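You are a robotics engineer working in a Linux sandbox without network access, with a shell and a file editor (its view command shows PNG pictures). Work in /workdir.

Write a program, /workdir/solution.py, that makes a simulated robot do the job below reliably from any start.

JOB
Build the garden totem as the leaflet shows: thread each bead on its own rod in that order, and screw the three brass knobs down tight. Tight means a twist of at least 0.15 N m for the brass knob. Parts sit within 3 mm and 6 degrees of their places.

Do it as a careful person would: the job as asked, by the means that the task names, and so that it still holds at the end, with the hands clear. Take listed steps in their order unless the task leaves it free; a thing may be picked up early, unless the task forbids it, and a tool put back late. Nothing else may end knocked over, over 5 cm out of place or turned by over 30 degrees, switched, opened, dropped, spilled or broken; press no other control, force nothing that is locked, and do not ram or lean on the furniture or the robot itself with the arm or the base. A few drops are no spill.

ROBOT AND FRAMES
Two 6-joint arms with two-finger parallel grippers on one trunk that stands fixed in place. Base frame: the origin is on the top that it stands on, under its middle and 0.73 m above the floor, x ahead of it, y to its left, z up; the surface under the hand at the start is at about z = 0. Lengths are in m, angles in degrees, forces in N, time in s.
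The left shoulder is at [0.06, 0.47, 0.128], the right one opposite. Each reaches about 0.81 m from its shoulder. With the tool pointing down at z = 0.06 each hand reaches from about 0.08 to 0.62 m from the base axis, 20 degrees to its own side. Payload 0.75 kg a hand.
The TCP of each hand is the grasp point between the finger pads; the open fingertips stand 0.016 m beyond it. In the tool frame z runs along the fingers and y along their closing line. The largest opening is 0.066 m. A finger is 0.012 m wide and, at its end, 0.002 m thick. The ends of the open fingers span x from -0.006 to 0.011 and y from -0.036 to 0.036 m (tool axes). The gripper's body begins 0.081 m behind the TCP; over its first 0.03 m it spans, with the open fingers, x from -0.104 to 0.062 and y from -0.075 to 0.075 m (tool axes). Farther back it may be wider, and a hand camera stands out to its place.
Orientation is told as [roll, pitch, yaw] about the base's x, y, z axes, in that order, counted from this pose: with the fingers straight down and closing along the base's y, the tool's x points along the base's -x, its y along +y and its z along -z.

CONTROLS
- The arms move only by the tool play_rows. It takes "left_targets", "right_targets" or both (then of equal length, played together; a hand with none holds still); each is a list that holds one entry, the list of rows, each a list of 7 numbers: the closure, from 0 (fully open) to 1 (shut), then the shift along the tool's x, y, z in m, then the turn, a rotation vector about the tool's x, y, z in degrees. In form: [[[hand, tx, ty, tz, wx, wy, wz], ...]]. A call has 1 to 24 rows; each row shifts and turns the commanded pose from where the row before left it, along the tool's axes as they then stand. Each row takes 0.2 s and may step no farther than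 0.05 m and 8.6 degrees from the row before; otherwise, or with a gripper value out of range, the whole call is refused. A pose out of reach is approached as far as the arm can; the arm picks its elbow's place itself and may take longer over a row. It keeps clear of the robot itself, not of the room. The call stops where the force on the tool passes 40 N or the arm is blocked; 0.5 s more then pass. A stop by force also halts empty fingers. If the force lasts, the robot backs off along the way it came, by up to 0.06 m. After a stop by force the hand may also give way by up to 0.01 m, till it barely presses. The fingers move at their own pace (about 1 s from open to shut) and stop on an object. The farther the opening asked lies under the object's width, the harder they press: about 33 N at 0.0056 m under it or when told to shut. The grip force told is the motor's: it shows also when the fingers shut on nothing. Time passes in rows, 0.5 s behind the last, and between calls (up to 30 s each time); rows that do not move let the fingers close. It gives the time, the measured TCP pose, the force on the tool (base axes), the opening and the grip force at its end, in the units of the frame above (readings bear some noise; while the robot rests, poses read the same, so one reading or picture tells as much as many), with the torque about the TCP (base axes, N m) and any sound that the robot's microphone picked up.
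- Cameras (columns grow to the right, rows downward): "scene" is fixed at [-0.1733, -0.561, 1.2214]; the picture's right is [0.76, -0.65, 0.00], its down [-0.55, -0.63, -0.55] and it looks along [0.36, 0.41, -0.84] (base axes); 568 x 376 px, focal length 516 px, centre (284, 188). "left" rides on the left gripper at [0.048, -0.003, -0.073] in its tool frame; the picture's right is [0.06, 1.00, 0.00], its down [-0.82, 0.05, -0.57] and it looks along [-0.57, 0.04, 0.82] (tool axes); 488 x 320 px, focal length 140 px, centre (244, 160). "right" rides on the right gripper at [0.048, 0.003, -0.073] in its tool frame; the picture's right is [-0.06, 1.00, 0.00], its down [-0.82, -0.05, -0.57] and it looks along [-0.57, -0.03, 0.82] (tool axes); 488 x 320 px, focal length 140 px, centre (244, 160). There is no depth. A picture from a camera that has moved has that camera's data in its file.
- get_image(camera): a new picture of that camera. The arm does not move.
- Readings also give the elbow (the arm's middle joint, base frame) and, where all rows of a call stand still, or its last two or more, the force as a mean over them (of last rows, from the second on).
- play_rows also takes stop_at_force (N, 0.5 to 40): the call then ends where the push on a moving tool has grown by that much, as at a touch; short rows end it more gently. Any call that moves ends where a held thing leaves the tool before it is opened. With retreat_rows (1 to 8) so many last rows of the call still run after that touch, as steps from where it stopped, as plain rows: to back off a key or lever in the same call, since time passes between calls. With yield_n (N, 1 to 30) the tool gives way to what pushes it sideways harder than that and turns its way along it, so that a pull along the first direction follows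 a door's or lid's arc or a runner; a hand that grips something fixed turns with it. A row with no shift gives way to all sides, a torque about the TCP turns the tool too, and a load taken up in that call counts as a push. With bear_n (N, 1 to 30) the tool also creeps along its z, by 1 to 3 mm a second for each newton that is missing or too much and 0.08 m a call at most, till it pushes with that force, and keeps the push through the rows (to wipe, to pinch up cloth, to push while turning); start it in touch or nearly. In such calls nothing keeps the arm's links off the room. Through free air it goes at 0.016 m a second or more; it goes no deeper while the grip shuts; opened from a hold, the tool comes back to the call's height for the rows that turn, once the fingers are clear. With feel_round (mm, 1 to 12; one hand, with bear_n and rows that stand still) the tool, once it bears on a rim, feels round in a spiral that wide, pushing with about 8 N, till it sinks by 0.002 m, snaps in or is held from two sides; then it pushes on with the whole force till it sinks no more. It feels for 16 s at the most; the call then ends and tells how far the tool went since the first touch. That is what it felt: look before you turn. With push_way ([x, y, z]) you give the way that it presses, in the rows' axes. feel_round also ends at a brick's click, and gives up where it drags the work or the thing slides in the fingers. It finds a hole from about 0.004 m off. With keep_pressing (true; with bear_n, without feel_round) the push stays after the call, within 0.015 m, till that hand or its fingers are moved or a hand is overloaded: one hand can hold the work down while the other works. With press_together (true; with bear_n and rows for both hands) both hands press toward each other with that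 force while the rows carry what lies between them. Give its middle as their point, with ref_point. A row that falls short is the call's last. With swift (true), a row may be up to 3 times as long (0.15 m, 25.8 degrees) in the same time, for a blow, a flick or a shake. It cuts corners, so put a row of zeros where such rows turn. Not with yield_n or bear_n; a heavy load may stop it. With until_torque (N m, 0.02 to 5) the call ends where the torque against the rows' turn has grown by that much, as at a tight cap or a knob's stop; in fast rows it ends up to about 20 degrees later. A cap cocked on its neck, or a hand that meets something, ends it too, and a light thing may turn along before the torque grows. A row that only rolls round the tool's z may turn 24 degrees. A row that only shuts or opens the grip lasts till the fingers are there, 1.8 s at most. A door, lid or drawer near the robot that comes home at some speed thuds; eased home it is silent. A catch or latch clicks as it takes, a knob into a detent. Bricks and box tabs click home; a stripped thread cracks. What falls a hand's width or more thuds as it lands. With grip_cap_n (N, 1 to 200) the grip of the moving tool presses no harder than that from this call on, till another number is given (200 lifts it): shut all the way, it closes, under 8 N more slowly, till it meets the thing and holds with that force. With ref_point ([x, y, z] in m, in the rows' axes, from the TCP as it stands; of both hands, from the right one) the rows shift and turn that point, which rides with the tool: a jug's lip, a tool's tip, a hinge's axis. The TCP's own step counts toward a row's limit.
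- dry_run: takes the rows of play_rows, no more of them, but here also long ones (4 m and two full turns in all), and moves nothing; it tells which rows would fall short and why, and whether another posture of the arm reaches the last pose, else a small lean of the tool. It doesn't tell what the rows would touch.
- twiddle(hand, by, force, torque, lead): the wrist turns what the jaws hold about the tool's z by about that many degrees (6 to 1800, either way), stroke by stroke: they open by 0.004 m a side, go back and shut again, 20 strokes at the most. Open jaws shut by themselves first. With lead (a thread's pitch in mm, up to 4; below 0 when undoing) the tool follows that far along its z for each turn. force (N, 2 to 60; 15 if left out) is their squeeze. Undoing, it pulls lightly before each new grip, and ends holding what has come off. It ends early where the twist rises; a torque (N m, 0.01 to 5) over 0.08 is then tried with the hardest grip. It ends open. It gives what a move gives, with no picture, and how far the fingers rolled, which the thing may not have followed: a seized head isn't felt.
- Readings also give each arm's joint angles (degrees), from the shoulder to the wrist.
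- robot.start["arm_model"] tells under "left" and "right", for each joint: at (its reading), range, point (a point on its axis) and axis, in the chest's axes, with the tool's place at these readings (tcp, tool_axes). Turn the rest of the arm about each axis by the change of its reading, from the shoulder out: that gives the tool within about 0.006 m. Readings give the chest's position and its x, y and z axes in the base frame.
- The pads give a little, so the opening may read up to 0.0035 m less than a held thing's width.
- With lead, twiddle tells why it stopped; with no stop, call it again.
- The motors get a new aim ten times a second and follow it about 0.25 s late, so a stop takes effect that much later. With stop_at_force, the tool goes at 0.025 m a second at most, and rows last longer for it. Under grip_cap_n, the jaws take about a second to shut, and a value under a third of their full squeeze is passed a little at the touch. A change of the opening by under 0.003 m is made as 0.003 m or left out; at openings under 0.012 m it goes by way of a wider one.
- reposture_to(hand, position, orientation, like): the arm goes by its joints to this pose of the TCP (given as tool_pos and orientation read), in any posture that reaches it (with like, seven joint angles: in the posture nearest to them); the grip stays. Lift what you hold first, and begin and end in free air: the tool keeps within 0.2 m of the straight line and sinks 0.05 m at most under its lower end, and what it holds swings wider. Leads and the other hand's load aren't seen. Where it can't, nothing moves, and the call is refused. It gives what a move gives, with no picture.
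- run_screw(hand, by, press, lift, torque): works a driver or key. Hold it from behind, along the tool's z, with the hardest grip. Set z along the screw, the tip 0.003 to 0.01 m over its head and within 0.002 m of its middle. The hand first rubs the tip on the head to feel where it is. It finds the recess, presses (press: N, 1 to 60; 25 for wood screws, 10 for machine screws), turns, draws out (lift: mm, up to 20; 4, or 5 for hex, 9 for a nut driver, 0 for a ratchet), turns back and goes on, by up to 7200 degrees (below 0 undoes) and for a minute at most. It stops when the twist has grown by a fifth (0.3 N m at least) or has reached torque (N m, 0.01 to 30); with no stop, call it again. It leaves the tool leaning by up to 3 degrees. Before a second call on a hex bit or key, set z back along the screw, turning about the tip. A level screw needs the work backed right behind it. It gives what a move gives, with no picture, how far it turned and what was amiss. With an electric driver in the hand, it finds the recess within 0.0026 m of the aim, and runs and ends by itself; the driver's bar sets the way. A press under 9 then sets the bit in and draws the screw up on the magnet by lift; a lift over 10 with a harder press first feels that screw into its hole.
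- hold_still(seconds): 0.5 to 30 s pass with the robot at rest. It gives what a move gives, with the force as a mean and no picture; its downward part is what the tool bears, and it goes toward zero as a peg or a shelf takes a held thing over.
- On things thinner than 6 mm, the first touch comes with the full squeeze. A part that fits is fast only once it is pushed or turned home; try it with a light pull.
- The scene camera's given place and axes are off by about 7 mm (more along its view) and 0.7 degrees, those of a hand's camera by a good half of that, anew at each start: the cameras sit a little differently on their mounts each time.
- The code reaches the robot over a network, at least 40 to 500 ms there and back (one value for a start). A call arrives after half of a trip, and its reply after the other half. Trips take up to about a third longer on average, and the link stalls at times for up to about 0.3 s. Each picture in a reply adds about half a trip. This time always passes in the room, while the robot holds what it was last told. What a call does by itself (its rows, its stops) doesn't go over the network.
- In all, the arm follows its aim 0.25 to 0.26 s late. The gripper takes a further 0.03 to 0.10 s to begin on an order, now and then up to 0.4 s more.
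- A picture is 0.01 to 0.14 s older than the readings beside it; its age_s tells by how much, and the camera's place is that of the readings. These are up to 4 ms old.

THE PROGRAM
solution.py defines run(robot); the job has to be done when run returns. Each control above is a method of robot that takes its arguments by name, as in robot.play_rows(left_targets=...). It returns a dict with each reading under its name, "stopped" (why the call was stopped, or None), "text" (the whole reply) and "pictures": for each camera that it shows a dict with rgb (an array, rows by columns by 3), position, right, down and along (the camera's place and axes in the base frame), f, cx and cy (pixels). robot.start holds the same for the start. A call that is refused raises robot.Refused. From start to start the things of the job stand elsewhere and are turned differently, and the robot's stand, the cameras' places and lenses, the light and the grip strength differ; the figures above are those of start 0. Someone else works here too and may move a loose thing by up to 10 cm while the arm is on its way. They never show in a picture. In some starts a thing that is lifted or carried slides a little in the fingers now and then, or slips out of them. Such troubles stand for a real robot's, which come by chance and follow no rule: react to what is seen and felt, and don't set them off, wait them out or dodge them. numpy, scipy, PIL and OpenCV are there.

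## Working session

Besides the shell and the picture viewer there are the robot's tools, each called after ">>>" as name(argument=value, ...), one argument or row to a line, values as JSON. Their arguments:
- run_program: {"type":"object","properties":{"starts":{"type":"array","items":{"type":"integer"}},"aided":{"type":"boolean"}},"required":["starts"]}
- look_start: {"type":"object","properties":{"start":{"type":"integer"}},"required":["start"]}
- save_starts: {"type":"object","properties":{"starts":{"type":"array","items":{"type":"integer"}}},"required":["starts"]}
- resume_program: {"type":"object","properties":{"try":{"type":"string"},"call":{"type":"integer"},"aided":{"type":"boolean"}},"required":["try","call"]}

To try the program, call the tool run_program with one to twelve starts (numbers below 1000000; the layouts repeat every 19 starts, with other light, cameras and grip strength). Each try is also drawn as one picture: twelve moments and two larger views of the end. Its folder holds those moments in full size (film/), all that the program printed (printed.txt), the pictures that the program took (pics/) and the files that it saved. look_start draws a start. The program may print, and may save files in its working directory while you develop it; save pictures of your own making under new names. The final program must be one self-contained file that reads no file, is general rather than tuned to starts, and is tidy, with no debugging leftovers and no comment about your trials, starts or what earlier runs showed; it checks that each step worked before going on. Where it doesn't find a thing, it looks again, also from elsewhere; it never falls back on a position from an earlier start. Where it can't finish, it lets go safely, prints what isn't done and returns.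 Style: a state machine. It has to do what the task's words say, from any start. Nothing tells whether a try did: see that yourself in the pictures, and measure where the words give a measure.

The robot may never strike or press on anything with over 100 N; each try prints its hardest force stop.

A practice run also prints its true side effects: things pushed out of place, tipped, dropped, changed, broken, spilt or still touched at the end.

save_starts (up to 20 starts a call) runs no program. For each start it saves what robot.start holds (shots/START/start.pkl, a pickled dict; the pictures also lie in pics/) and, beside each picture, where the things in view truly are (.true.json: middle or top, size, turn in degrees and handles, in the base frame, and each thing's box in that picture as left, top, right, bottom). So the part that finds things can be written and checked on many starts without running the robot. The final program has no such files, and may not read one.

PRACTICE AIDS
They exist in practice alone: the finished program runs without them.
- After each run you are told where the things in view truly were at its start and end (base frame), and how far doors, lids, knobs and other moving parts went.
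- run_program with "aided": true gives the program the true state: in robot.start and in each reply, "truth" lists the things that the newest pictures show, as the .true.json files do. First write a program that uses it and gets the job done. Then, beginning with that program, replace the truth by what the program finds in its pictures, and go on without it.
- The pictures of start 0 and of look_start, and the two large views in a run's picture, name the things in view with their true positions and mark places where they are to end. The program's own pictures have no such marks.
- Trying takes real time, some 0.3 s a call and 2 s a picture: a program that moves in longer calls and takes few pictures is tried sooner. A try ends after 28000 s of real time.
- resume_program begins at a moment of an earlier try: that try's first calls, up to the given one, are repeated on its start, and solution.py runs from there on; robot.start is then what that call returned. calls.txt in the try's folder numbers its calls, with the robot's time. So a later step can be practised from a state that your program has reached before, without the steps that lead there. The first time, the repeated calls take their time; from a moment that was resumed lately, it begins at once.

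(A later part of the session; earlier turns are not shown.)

```bash
cd /workdir; wc -l src/*.py; cat src/p6_job.py
```

```text
   110 src/dev.py
   167 src/p1_geometry.py
   479 src/p2_vision.py
   363 src/p3_scene.py
   195 src/p4_arm.py
   373 src/p5_plan.py
   506 src/p6_job.py
  2193 total


# ---------------------------------------------------------------------------------------------
# The job
# ---------------------------------------------------------------------------------------------

ATTEMPTS = 16                                 # at one place on a rod, before that rod is left
SLACKS = (0.0, 0.002, 0.004)
THREADED = 0.007                              # a bead that has sunk this far is on the rod
KNOB_GRIP = np.array([0, 0, 0.009])           # a seated knob's middle in the hand that turns it
KNOB_OPENING = 0.034
STROKES = 20                                  # over twice what a knob's thread takes
SEATING_TWIST, TIGHT_TWIST = 0.1, 0.16        # in N m beyond the wrist's own friction


def spoke(count):
    """One of a run of level directions that spread evenly all round."""
    return turn(2, count * 137.5 * DEG)[:, 0]


def fit_held(view, tilt=0.0, freedom=0.0, slide=0.004):
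    """Fit the held part to a view, from a tilt; freedom and slide are its play in tilt and in x."""
    load = view.load
    axis = view.tool_axes @ turn(1, tilt) @ load.axis
    part = Part(load.kind, view.from_tool(load.position), axis, [slide, 0.0005, 0.004, 0, 0, 0])
    part.held, part.frame = True, view.tool_axes
    adjust([part], [view], (12, 6))
    part.spread[3:] = freedom / 3, freedom, freedom / 3
    adjust([part], [view], (5, 3, 2))
    return part


def fit_load(view):
    """The held part as a view shows it, placed in the tool's axes; None if it does not show.

    It keeps the tilt that it was thought to have, unless another one fits clearly better. A knob
    also keeps its x unless it has clearly slid, as its size in the picture tells that less well.
    """
    load, part = view.load, fit_held(view)
    tilts = np.arange(0, 180 if load.shape.symmetric else 360, 30) * DEG
    other = max((fit_held(view, tilt, 15 * DEG) for tilt in tilts), key=lambda p: merit(p, [view]))
    better = merit(other, [view]) > 1.2 * merit(part, [view]) + 0.003
    if better and angle_between(other.axis, part.axis) > 5 * DEG:
        part = other
    elif load.kind == KNOB and abs(part.value[0]) < 0.0025:
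        part = fit_held(view, slide=0)
    axis = part.axis @ view.tool_axes
    axis = -axis if load.shape.symmetric and axis[2] > 0 else axis
    position = (part.position - view.tool_position) @ view.tool_axes
    return Part(load.kind, position, axis) if agreement(part, [view]) > SEEN / 2 else None


class Job:
    """The state machine. Each state does one step, checks it and returns the next state."""

    def __init__(self, robot):
        self.robot = robot
        self.arms = {side: Arm(robot, side) for side in SIDES}
        self.arm = self.arms["left"]          # the arm at work; the other one is parked
        self.scene = self.rod = self.part = self.plan = None
        self.attempts, self.tight = Counter(), set()
        self.unproved = set()                 # rods whose topmost part has yet to be seen on them
        self.shunned, self.blind = [], []     # grasps and views that failed for the present part
        self.tours = self.pulls = self.tries = self.strokes = 0
        self.rise, self.seated = 0.0, False   # how high the knob at work is, and if it has stopped
        self.idle_twists = {side: [0.03] for side in SIDES}

    def run(self):
        state = self.survey
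        while state:
            try:
                state = state()
            except (Interrupted, self.robot.Refused) as reason:
                print(f"{state.__name__}: {reason}")
                after = {self.recover: self.choose, self.finish: self.report}
                state = after.get(state, self.recover)

    # ---- helpers ----------------------------------------------------------------------------

    @property
    def base(self):
        return self.scene.base

    @property
    def planner(self):
        return Planner(self.scene, self.arms)

    def best_plan(self, task):
        """The plan for a task that gives up the least room."""
        plans = (task(Planner(self.scene, self.arms, slack)) for slack in SLACKS)
        return next(filter(None, plans), Plan(np.inf))

    def wanted(self, rod):
        return (*LEAFLET[rod], KNOB, KNOB)[len(self.base.stacks[rod])]

    def turn_of(self, rod):
        """Rods are served layer by layer, with the knobs last; one that keeps failing waits."""
        layer = len(self.base.stacks[rod]) + max(self.attempts[rod] - ATTEMPTS // 2, 0) / 2
        return rod not in self.unproved, self.wanted(rod) == KNOB, layer

    def go(self, joints):
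        self.arm.travel(self.planner.route(self.arm, joints))

    def use(self, side):
        if side != self.arm.side:
            self.go(station(self.arm.side, *PARKED))
            self.arm = self.arms[side]

    def look_at(self, points, near=None, **wishes):
        near = self.arm.joints if near is None else near
        self.go(self.planner.viewpoint(self.arm, np.array(points), near, **wishes))
        return self.arm.look()

    def nearest_side(self, point):
        return min(SIDES, key=lambda side: np.linalg.norm(point - SHOULDERS[side]))

    def holds(self):
        load = self.arm.load
        return load and abs(self.arm.gap - 2 * load.shape.extent(load.axis[1])) < 0.006

    def check_load(self, view):
        load = self.holds() and fit_load(view)
        if not load:
            raise Interrupted("the part is not in the hand as it should be")
        self.arm.load = load

    def plan_delivery(self):
        """Plan to put the held part on its rod, or on the board if that keeps going wrong."""
        arm, attempts = self.arm, self.attempts[self.rod]
        task = Planner.relay if attempts >= ATTEMPTS or self.tries >= 3 else Planner.delivery
        self.plan = self.best_plan(lambda planner: task(planner, arm.side, arm.load, self.rod))
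        if not self.plan:
            raise Interrupted("there is no place for the part")

    def stations(self):
        """Joint angles for views of the whole table, from a little elsewhere in each new tour."""
        change = np.r_[0.03 * spoke(self.tours)[:2], 0.01, 15 * np.sin(self.tours), 0]
        return [station(self.arm.side, *pose + change * (self.tours > 0)) for pose in TOUR]

    def place(self, kind):
        self.base.stacks[self.rod].append(kind)
        self.unproved.add(self.rod)

    # ---- finding ----------------------------------------------------------------------------

    def survey(self):
        """Park both arms; then each takes its pictures of the table and is parked again."""
        views = []
        for side, arm in self.arms.items():
            position, axes = arm.pose
            raised = (position + 0.15 * (SHOULDERS[side] - position)) * [1, 1, 0] + 0.27 * UP
            arm.travel([inverse(side, raised, axes, LEAST_BEND), station(side, *PARKED)])
        for side, self.arm in self.arms.items():
            for joints in self.stations():
                self.arm.travel([joints])
                views.append(self.arm.look())
            self.arm.travel([station(side, *PARKED)])
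        scene = Scene(views, self.base.stacks if self.scene else [[] for _ in RODS])
        if agreement(scene.base, views, scene.bodies()) < SEEN / 2:
            raise Interrupted("the base does not show")
        self.scene = scene
        return self.choose

    def choose(self):
        """Take on the next open place of the totem."""
        if not self.scene:
            self.tours += 1
            return self.survey if self.tours < 3 else self.report
        if self.arm.load:
            self.attempts[self.rod] += 1
            return self.inspect if self.attempts[self.rod] < ATTEMPTS + 4 else self.finish
        rods = [rod for rod in RODS if rod not in self.tight and self.attempts[rod] < ATTEMPTS]
        if not rods:
            return self.finish
        margin = 0.003 if any(self.base.stacks) else 0.012
        if self.pulls < 4 and not self.planner.reaches(self.base, margin):
            return self.shift_base
        self.rod = min(rods, key=self.turn_of)
        self.attempts[self.rod] += 1
        if self.rod in self.unproved:
            return self.verify
        parts = [part for part in self.scene.loose if part.kind == self.wanted(self.rod)]
        if not parts:
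            return self.search
        if len(parts) > 1:
            parts.sort(key=lambda part: self.planner.grasp(part, self.rod, self.shunned).cost)
        self.part = parts[0]
        plain = self.part.kind != KNOB and self.part.tilt < 2 * DEG and self.attempts[self.rod] == 1
        return self.approach if plain else self.examine

    def search(self):
        """Look all over the table for the base and for the part that is wanted."""
        views, kind = [], self.wanted(self.rod)
        self.tours += 1
        for side in sorted(SIDES, key=lambda side: side != self.arm.side):
            self.use(side)
            for joints in self.stations():
                room = self.planner.room(side, joints[None], self.arm.gap, self.arm.load).min()
                if room > 0.01 and np.isfinite(self.planner.strain(side, joints)):
                    self.go(joints)
                    views.append(self.arm.look())
            if not self.scene.follow_base(views):
                self.scene.find_base(views, self.base.stacks)
            self.scene.review(views, thorough=True)
            if self.arm.load or self.unproved or kind in (part.kind for part in self.scene.loose):
                return self.choose
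        self.place(kind)
        return self.verify

    def examine(self):
        """Look at the part closely from two sides, to learn how it lies."""
        self.use(self.nearest_side(self.part.position))
        self.arm.open(WIDEST)
        views = []
        for _ in range(2):
            views.append(self.look_at([self.part.position], taken=views, steep=0.3))
        if not self.scene.recognise(self.part, views):
            self.scene.review(views, thorough=True)
            return self.choose
        self.scene.review(views)
        return self.approach if self.part in self.scene.loose else self.choose

    def shift_base(self):
        """Lift one end of the base a little, and take it to where each knob can be screwed on."""
        self.pulls += 1
        plan, rod, pull = self.planner.pull()
        self.use(plan.side)
        arm, before = self.arm, self.base.top(rod)
        self.go(plan.joints(plan.point + plan.way_out))
        arm.open(plan.gap)
        if not self.scene.follow_base([arm.look()]):
            return self.search
        point = plan.point + self.base.top(rod) - before
        arm.move(plan.load.position, point, plan.axes, step=0.008, free=False)
        arm.grip(HARDEST)
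        lead = 0.012 * UP                     # the soft arm has to aim beyond where it is to be
        for share in (0, 0, 0, 0.3, 0.6, 1, 1):
            goal = point + share * pull + 0.005 * UP
            arm.move(plan.load.position, goal + lead, plan.axes, step=0.004, free=False)
            lead = np.clip(lead + goal - arm.point(plan.load.position), -0.03, 0.03)
        pull = (arm.point(plan.load.position) - point) * [1, 1, 0]
        arm.move(plan.load.position, point + pull, plan.axes, step=0.002, free=False)
        self.scene.base = self.base.dragged(rod, pull)
        arm.open(plan.gap)
        arm.shift(plan.way_out, free=False)
        self.go(station(arm.side, *PARKED))
        return self.survey

    # ---- taking -----------------------------------------------------------------------------

    def approach(self):
        """Go close to the part, and see that it and its neighbours still are where they were."""
        plan = self.best_plan(lambda planner: planner.grasp(self.part, self.rod, self.shunned))
        if not plan:
            raise Interrupted("there is no way to grasp the part")
        self.use(plan.side)
        self.go(plan.joints(plan.point + plan.way_out))
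        self.arm.open(plan.gap)
        view = self.arm.look()
        found = self.scene.follow_part(self.part, [view])
        if self.scene.review([view]) or not found:
            return self.choose
        if np.linalg.norm(self.part.position - plan.point) > 0.007:
            return self.choose
        self.plan, plan.point = plan, self.part.position
        return self.grasp

    def grasp(self):
        arm, plan, part = self.arm, self.plan, self.part
        self.shunned.append(plan)
        self.tries, self.blind = 0, []
        arm.move(plan.load.position, plan.point, plan.axes, step=0.006, free=False)
        arm.centre(plan.load.position, plan.point, 0.0007 if part.kind == KNOB else 0.0015)
        arm.grip(GENTLE)
        position, axes = arm.pose
        arm.load = Part(part.kind, (part.position - position) @ axes * [1, 0, 1],
                        part.axis @ axes * np.sign(part.axis @ axes @ plan.load.axis))
        if self.holds():
            self.scene.loose.remove(part)
        else:
            arm.open(plan.gap)
        arm.shift(plan.way_out, free=False)
        return self.inspect if arm.load else self.choose

    def inspect(self):
        """See how the part lies in the hand, and whether it can go on its rod like that."""
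        self.check_load(self.arm.look())
        self.plan_delivery()
        return self.aim if self.plan.on_rod else self.put_down

    def put_down(self):
        """Stand the part on a free place, from which it can be taken in a better way."""
        arm, plan = self.arm, self.plan
        self.go(plan.joints(plan.point + plan.way_out))
        view = arm.look()
        if self.scene.review([view]):
            return self.choose
        self.check_load(view)
        arm.move(arm.load.position, plan.point, plan.axes, step=0.006, free=False)
        self.scene.loose.append(Part(arm.load.kind, plan.point, plan.axes @ arm.load.axis))
        arm.open(plan.gap)
        arm.shift(plan.way_out, free=False)
        return self.choose

    # ---- threading --------------------------------------------------------------------------

    def above_rod(self):
        return self.plan.joints(self.base.tip(self.rod) + (0.016 + self.arm.load.shape.half) * UP)

    def aim(self):
        """From above the rod, see in one picture where its tip and the held part are."""
        tip, top = self.base.tip(self.rod), self.base.top(self.rod)
        view = self.look_at([tip, (tip + top) / 2, top, *self.base.world(Base.POINTS[::16])],
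                            self.above_rod(), taken=self.blind, steep=2.5)
        self.check_load(view)
        if not (self.scene.follow_base([view]) and self.scene.follow_rod(self.rod, view)):
            self.blind.append(view)
            return self.search if len(self.blind) > 1 else self.choose
        if np.linalg.norm(self.base.tip(self.rod) - tip) > 0.01:
            return self.choose
        self.plan_delivery()
        return self.thread if self.plan.on_rod else self.put_down

    def lower(self, point):
        """Bring the held part's hole down on a point with a light push; tells how far it sinks."""
        arm, mouth = self.arm, self.arm.load.mouth
        arm.move(mouth, point + HOVER * UP, self.plan.axes, step=0.004)
        arm.centre(mouth, point, 0.0007)
        arm.move(mouth, point - 0.012 * UP, step=0.003, free=False)
        return point[2] - arm.point(mouth)[2]

    def thread(self):
        """Lower the part on to the rod's tip; with a bead that does not sink, feel for the tip."""
        arm, load, tip = self.arm, self.arm.load, self.base.tip(self.rod)
        aside = (self.tries > 0) * spoke(self.attempts[self.rod])
        self.tries += 1
        self.go(self.above_rod())
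        if load.kind == KNOB:
            arm.grip(HARDEST)
            self.lower(tip + 0.002 * UP + 0.0014 * aside)
            return self.catch_thread
        if self.lower(tip + 0.0025 * aside) < THREADED:
            arm.feel_down()
        if tip[2] - arm.point(load.mouth)[2] < THREADED:
            raise Interrupted("the bead does not go on the rod")
        self.place(load.kind)
        return self.release

    def release(self):
        """Take the bead down the rod as far as the hand can go, and let it slide home."""
        arm, plan, load = self.arm, self.plan, self.arm.load
        arm.move(load.position, plan.point, plan.axes, step=0.008, free=False)
        arm.open(plan.gap)
        clear = self.base.tip(self.rod) + (0.012 + load.shape.half) * UP
        arm.move(load.position, clear, free=False)
        return self.verify

    def verify(self):
        """See that the rod bears the part that was put on it last."""
        knob, views = KNOB in self.base.stacks[self.rod], []
        self.use(knob and self.planner.screwing_side(self.rod) or self.arm.side)
        while len(views) < 3:
            seat = self.base.threaded(self.rod)[-1]
            points = seat.world(circle(seat.shape.radius, 0, 6))
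            views.append(self.look_at([seat.position, *points], taken=views, steep=0.0))
            if not self.scene.follow_base(views[-1:]):
                continue
            part = self.scene.topmost(self.rod, views[-1], knob * TRAVEL / 2)
            rise = part and part.position[2] - self.base.threaded(self.rod)[-1].position[2]
            if part and knob:
                self.arm.open(KNOB_OPENING)
                self.go(inverse(self.arm.side, part.position + 0.025 * UP, self.screwing_axes(),
                                LEAST_BEND))
                self.strokes, self.rise, self.seated = 0, np.clip(rise, 0, TRAVEL), False
                return self.regrip
            if part and abs(rise) < 0.006:
                self.unproved.remove(self.rod)
                self.attempts[self.rod], self.shunned = 0, []
                return self.choose
        if not self.scene.follow_base(views):
            return self.search
        self.base.stacks[self.rod].pop()
        self.unproved.remove(self.rod)
        self.scene.review(views, thorough=True)
        return self.choose

    # ---- screwing ---------------------------------------------------------------------------

    def screwing_axes(self):
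        return self.planner.screwing(self.arm.side, self.base.tip(self.rod)).axes

    def roll_limit(self):
        return min(150 * DEG, WRIST_RANGE - 4 * DEG - self.arm.reading[4])

    def catch_thread(self):
        """Turn the knob on to the thread, and try it with a light pull before letting it go."""
        arm = self.arm
        stroke = self.roll_limit() - arm.reading[5]
        arm.roll(stroke, 13 * DEG)
        before, sunk = arm.pose[0], (self.base.tip(self.rod) - arm.point(arm.load.mouth))[2]
        arm.shift(0.012 * UP, step=0.003, free=False)
        held_down = arm.pose[0][2] < before[2] + 0.003 and sunk < 0.008
        if self.holds() and not held_down:
            view = arm.look()
            if not self.scene.on_thread(fit_held(view, slide=0), self.rod, view):
                arm.roll(-stroke)
                raise Interrupted("the knob has not caught the thread")
            arm.shift(before - arm.pose[0], step=0.003, free=False)
        self.place(KNOB)
        self.strokes, self.rise, self.seated = 0, TRAVEL - PITCH * stroke / (2 * np.pi), False
        arm.open(KNOB_OPENING)
        return self.regrip

    def screw(self):
        """Turn the knob by one stroke of the wrist, or till it meets its seat."""
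        arm, start = self.arm, self.arm.reading[5]
        stopped = arm.roll(self.roll_limit() - start, 13 * DEG, until_torque=SEATING_TWIST)
        self.idle_twists[arm.side] += [] if stopped else [arm.twist]
        self.rise = max(self.rise - PITCH * (arm.reading[5] - start) / (2 * np.pi), 0.0)
        self.seated = stopped and self.rise < TRAVEL / 2
        arm.open(KNOB_OPENING)
        return self.regrip

    def regrip(self):
        """Turn the open hand back, see where the knob has got to, and take it again."""
        arm = self.arm
        self.strokes += 1
        if self.strokes > STROKES:
            raise Interrupted("the knob does not get tight")
        start = -self.roll_limit() + (self.strokes % 4 * 55 * DEG if self.seated else 0)
        arm.roll(start - arm.reading[5])
        knob = self.scene.topmost(self.rod, arm.look(), self.rise, 0.0002)
        if not knob:
            raise Interrupted("the knob does not show on its rod")
        astray = (knob.position - self.base.tip(self.rod)) * [1, 1, 0]
        self.base.position = self.base.position + astray
        seat, axes = self.base.threaded(self.rod)[-1].position, arm.pose[1]
        axes = swing(axes[:, 2], self.screwing_axes()[:, 2]) @ axes
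        for _ in range(3):
            miss = seat - arm.point(KNOB_GRIP)
            if np.linalg.norm(miss) < 0.0028:
                break
            if miss[2] > -0.005:
                arm.shift((0.008 + miss[2]) * UP, step=0.003)
            arm.move(KNOB_GRIP, seat, axes, step=0.003)
        arm.centre(KNOB_GRIP, seat, 0.0007)
        arm.grip(HARDEST)
        if abs(arm.gap + 0.001 - 2 * knob.shape.radius) > 0.0015:
            raise Interrupted("the knob is not in the hand as it should be")
        return self.tighten if self.seated else self.screw

    def tighten(self):
        """Twist the seated knob till the fingers creep on it, and measure the twist it bears."""
        arm, twists = self.arm, []
        for _ in range(6):
            arm.roll(5 * DEG)
            twists.append(arm.twist)
        arm.open(KNOB_OPENING)
        twist = np.mean(twists[2:]) - np.median(self.idle_twists[arm.side])
        if twist < TIGHT_TWIST:
            self.seated = twist > SEATING_TWIST / 2
            return self.regrip
        self.tight.add(self.rod)
        self.unproved.remove(self.rod)
        self.shunned = []
        arm.shift(0.025 * UP)
        return self.choose

    # ---- ending -----------------------------------------------------------------------------

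    def recover(self):
        """After a move has gone wrong, get clear and take stock."""
        arm, position = self.arm, self.arm.pose[0]
        if self.rod in self.unproved or not self.holds():
            arm.open(min(arm.gap + 0.009, WIDEST))
        clear = 0.09
        if self.scene and self.base.inside(position) > 0:
            clear = 0.035 + min(map(self.base.tip, RODS),
                                key=lambda tip: np.linalg.norm((tip - position)[:2]))[2]
        arm.shift(max(clear - position[2], 0.005) * UP, free=False)
        return self.choose

    def finish(self):
        """Park the arm; a part that it still holds is set on the table below that place first."""
        arm = self.arm
        self.go(station(arm.side, *PARKED))
        if arm.load:
            down = (arm.pose[0][2] - 0.024) * UP
            arm.shift(-down, free=False)
            arm.open(WIDEST)
            arm.shift(down)
        return self.report

    def report(self):
        for rod in sorted(set(RODS) - self.tight):
            if not self.scene:
                lack = "was not found"
            elif KNOB in self.base.stacks[rod]:
                lack = "has a knob that is not known to be tight"
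            else:
                lack = f"lacks all from the {self.wanted(rod)} on"
            print(f"Not done: rod {rod + 1} from the left {lack}.")


def run(robot):
    Job(robot).run()
```

```bash
cd /workdir; cat src/p4_arm.py; cat x1.py
```

```text
# ---------------------------------------------------------------------------------------------
# Moving an arm
# ---------------------------------------------------------------------------------------------

WIDEST = 0.066                                # the gripper's largest opening
GENTLE, HARDEST = 15, 200                     # grip forces in N
ROWS_PER_CALL = 24
ROLL = np.eye(6)[5]


class Interrupted(Exception):
    """A move ended early, or there was no clear way for it."""


def strides(side, path):
    """How far the hand shifts and turns in each step of a path of joint angles."""
    positions, axes = forward(side, path)
    back = np.swapaxes(axes[:-1], 1, 2)
    return (back @ np.diff(positions, axis=0)[..., None])[..., 0], rotation_vector(back @ axes[1:])


def step_count(side, start, goal, shift, angle):
    shifts, turns = strides(side, np.linspace(start, goal, 6))
    return np.maximum(np.linalg.norm(shifts, axis=1) / shift,
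                      np.linalg.norm(turns, axis=1) / angle).sum()


def eased(steps):
    """Shares of a way that begins and ends softly and would take so many steps at full speed."""
    return (1 - np.cos(np.linspace(0, np.pi, int(steps * np.pi / 2) + 3)[1:, None])) / 2


class Lag:
    """How far each soft joint trails its aim, by its load and its way; it is learnt on the go."""

    def __init__(self):
        self.terms = DEG * np.array([[0, 0.14, 0, 0], [-0.2, 0.5, -0.96, 0.6], [0, 0.3, -0.4, 0.15],
                                     [0, 0.15, 0, 0], [0, 0.22, -0.25, 0], [0, 0.18, 0, 0]])
        self.doubt = np.tile(np.eye(4) * 0.5, (6, 1, 1))

    @staticmethod
    def causes(joints, way):
        upper, forearm, hand = np.sin(np.cumsum(joints[[1, 2, 4]]) + [ELBOW_OFFSET, 0, 0])
        load = np.array([0, upper + 0.6 * forearm + 0.15 * hand, forearm + 0.3 * hand, 0, hand, 0])
        return np.stack([np.ones(6), way, load, way * abs(load)], 1)

    def predict(self, joints, way):
        return np.sum(self.terms * self.causes(joints, way), 1)

    def learn(self, joints, way, lag):
        misses = lag - self.predict(joints, way)
        for joint in np.flatnonzero((way != 0) & (abs(misses) < 0.9 * DEG)):
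            causes = self.causes(joints, way)[joint]
            link = self.doubt[joint] @ causes
            gain = link / (causes @ link + 1)
            self.terms[joint] += gain * misses[joint]
            self.doubt[joint] += 0.002 * np.eye(4) - np.outer(gain, link)


class Arm:
    """An arm with its gripper and camera. It takes and gives true poses, not those it reads."""

    def __init__(self, robot, side):
        self.robot, self.side, self.lag, self.closure = robot, side, Lag(), 0.0
        self.picture = self.note(robot.start)["pictures"][side]
        self.calibration = Calibration(side, self.picture, *forward(side, self.reading))
        self.aim, self.aim_known = self.reading, False
        self.load = None                      # the part that it holds, placed in the tool's axes

    def note(self, reply):
        angles = Rotation.from_euler("xyz", reply[f"{self.side}_orientation"], degrees=True)
        axes = angles.as_matrix() @ TOOL_DOWN
        self.reading = inverse(self.side, np.array(reply[f"{self.side}_tool_pos"]), axes)
        self.gap = reply[f"{self.side}_finger_gap"]
        self.twist = -axes[:, 2] @ reply[f"{self.side}_torque"]
        return reply

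    @property
    def joints(self):
        return self.reading + self.calibration.joints.value

    @property
    def pose(self):
        return forward(self.side, self.joints)

    def point(self, offset):
        position, axes = self.pose
        return position + axes @ offset

    def last_view(self):
        return View(self.calibration, self.picture, self.gap, self.load)

    def look(self):
        self.picture = self.robot.get_image(camera=self.side)["pictures"][self.side]
        view = self.last_view()
        self.reading = view.reading
        return view

    def play(self, aims, **options):
        """Send joint aims as rows; returns why the robot stopped early, or None."""
        for first in range(0, len(aims), ROWS_PER_CALL):
            batch = aims[first:first + ROWS_PER_CALL]
            shifts, turns = strides(self.side, np.array([self.aim, *batch]))
            rows = np.c_[np.full(len(batch), self.closure), shifts, turns / DEG].round(8).tolist()
            reply = self.note(self.robot.play_rows(**{f"{self.side}_targets": [rows]}, **options))
            self.aim = batch[-1]
            if reply["stopped"] or "out of reach" in reply["text"]:
                self.aim, self.aim_known = self.reading, False
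                return reply["stopped"] or "a pose was out of reach"
        return None

    def follow(self, path, free=True):
        """Go along a path of joint angles, aiming ahead by the lag; free means without touch."""
        if free and not self.aim_known:
            self.renew_aim()
        path = np.array([self.joints, *path]) - self.calibration.joints.value
        ways = np.sign(np.diff(path, axis=0)) * (np.ptp(path, axis=0) > 0.08 * DEG)
        aims = [self.aim]
        for joints, way in zip(path, [ways[0], *ways]):
            aim = np.where(ways.any(0), joints + self.lag.predict(joints, way), self.aim)
            count = int(step_count(self.side, aims[-1], aim, 0.048, 8.3 * DEG)) + 1
            aims += list(np.linspace(aims[-1], aim, count + 1)[1:])
        stopped = self.play(aims[1:] + aims[-1:])
        short = np.linalg.norm(strides(self.side, [path[-1], self.reading])[0])
        if stopped or (free and short > 0.025):
            raise Interrupted(stopped or "the hand did not arrive")
        if free and self.aim_known:
            moved = (path[-1] - path[-8:][0]) * ways[-1] > 0.3 * DEG
            self.lag.learn(self.reading, ways[-1] * moved, self.aim - self.reading)

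    def travel(self, corners):
        """Go through free air by way of these joint angles."""
        corners = [self.joints, *corners]
        self.follow(np.concatenate([
            start + (goal - start) * eased(step_count(self.side, start, goal, 0.04, 7.5 * DEG))
            for start, goal in zip(corners, corners[1:])]))

    def renew_aim(self):
        """Rows count from the aim before them, which a stop leaves unknown: set it outright."""
        self.aim = self.reading + self.lag.predict(self.reading, np.zeros(6))
        position, axes = forward(self.side, self.aim)
        angles = Rotation.from_matrix(axes @ TOOL_DOWN).as_euler("xyz", degrees=True)
        mirror = np.where([1, 0, 0, 1, 0, 1], -SIDES[self.side], 1)
        try:
            reply = self.note(self.robot.reposture_to(
                hand=self.side, position=position.tolist(), orientation=angles.tolist(),
                like=np.insert(self.aim * mirror / DEG, 2, 0).tolist()))
        except self.robot.Refused:
            reply = {"stopped": True}
        self.aim_known = not reply["stopped"]
        self.aim = self.aim if self.aim_known else self.reading

    def move(self, offset, point, axes=None, step=0.012, free=True):
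        """Bring a point of the hand to a point in the room, along a straight line."""
        start, start_axes = self.point(offset), self.pose[1]
        turning = rotation_vector(start_axes.T @ (start_axes if axes is None else axes))
        shares = eased(max(np.linalg.norm(point - start) / step, np.linalg.norm(turning) / 0.08))
        poses = start_axes @ Rotation.from_rotvec(shares * turning).as_matrix()
        positions = start + shares * (point - start) - poses @ offset
        self.follow(inverse(self.side, positions, poses, LEAST_BEND), free)

    def shift(self, way, **options):
        self.move(np.zeros(3), self.pose[0] + way, **options)

    def centre(self, offset, point, tolerance):
        """Bring a point of the hand level with a point in the room, by small turns of the wrist."""
        for _ in range(4):
            miss = (point - self.point(offset))[:2]
            if np.linalg.norm(miss) < tolerance:
                return
            wrist = joint_twists(self.side, self.joints)[:, 3:5]
            moves = wrist[:3] + np.cross(wrist[3:].T, self.point(offset)).T
            turns = np.clip(np.linalg.solve(moves[:2], miss), -2 * DEG, 2 * DEG)
            self.follow([self.joints + np.r_[0, 0, 0, turns, 0]])

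    def roll(self, angle, step=23 * DEG, **options):
        """Turn about the fingers' axis alone; returns why it stopped early, or None."""
        angles = np.linspace(0, angle, int(abs(angle) / step) + 2)[1:, None]
        return self.play(self.aim + angles * ROLL, **options)

    def feel_down(self):
        """Press the held part down lightly, and move it round till its hole sinks on to a rod."""
        self.grip(HARDEST)
        self.play([self.aim] * 4, bear_n=5, feel_round=4, push_way=(-UP @ self.pose[1]).tolist())
        self.aim, self.aim_known = self.reading, False

    def grip(self, force):
        self.closure = 1.0
        self.play([self.aim] * 2, grip_cap_n=force)

    def open(self, gap):
        self.closure, self.load = max(0.0, 1 - gap / WIDEST), None
        self.play([self.aim])
def m1(v): return "(%.1f %.1f %.1f)" % tuple(np.asarray(v) * 1000)
K = {"k": 0}
Job.wanted = lambda self, rod: KNOB
Job.turn_of = lambda self, rod: rod != (1, 0, 2)[K["k"] // 10]
_mounting = Planner.mounting
def mounting(self, side, load, rod):
    keep = self.base.stacks[rod]; self.base.stacks[rod] = list(LEAFLET[rod])
    try: return _mounting(self, side, load, rod)
    finally: self.base.stacks[rod] = keep
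Planner.mounting = mounting
def wobble(self, offset, wide, **options):
    wrist = joint_twists(self.side, self.joints)[:, 3:5]
    moves = wrist[:3] + np.cross(wrist[3:].T, self.point(offset)).T
    radii = np.r_[np.linspace(0.25, 1, 38), np.linspace(0.9, 0, 10)] * wide
    spiral = radii[:, None] * np.tile(circle(1, 0, 8)[:, :2], (6, 1))
    return self.play(self.aim + spiral @ np.linalg.inv(moves[:2]).T @ np.eye(6)[3:5], **options)
def experiment(self):
    arm, load, tip, k = self.arm, self.arm.load, self.base.tip(self.rod), K["k"]
    K["k"] += 1; S = k % 5; mouth = load.mouth; t0 = CUR["time"]
    self.attempts.clear()
    T = tip + 0.0022 * spoke(k + 2 * (k // 5))
    self.go(self.above_rod()); arm.grip(HARDEST)
    arm.move(mouth, T + 0.008 * UP, self.plan.axes, step=0.004); arm.centre(mouth, T, 0.0007)
    arm.move(mouth, T - (0.010, 0.015, 0.013, 0.007, 0.007)[S] * UP, step=0.003, free=False)
    A = arm.pose[1]
    def at(): return m1((arm.point(mouth) - tip) @ A)
    s = "S%d r%d %s off %s at %s" % (S, self.rod, arm.side[0], m1((T - tip) @ A), at())
    bear = dict(bear_n=4) if S >= 3 else {}
    if S in (2, 3): wobble(arm, mouth, 0.005, **bear); s += " wob " + at()
    if S == 4:
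        r = arm.play([arm.aim] * 4, bear_n=3, feel_round=4, push_way=(-UP @ arm.pose[1]).tolist()); s += " feel%d " % bool(r) + at()
    stroke = self.roll_limit() - arm.reading[5]
    arm.roll(stroke, 13 * DEG, **bear); s += " rolled " + at()
    if bear: arm.aim, arm.aim_known = arm.reading, False; arm.renew_aim()
    before = arm.pose[0]
    arm.shift(0.014 * UP, step=0.003, free=False); rise = (arm.pose[0] - before)[2]; s += " rise %.1f" % (rise * 1000)
    if rise < 0.011:
        arm.move(np.zeros(3), before + 0.021 * UP, step=0.003, free=False); rise = (arm.pose[0] - before)[2]; s += " %.1f" % (rise * 1000)
        s += " CAUGHT" if rise < 0.0145 else " free"
    else: s += " free"
    v = arm.look(); s += " dz %.1f p%d" % (fit_held(v, slide=0).value[2] * 1000, CUR["pics"])
    if "CAUGHT" in s: arm.move(np.zeros(3), before + 0.007 * UP, step=0.003, free=False)
    arm.roll(-stroke - 15 * DEG)
    print(s, "%.0fs" % (CUR["time"] - t0))
    if K["k"] >= 20: return None
    self.recover()
    if K["k"] % 10 == 0: self.rod = (1, 0, 2)[K["k"] // 10]; return self.inspect
    return self.aim
experiment.__name__ = "thread"
Job.thread = experiment
STOP = lambda job: CUR["time"] > 950
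```

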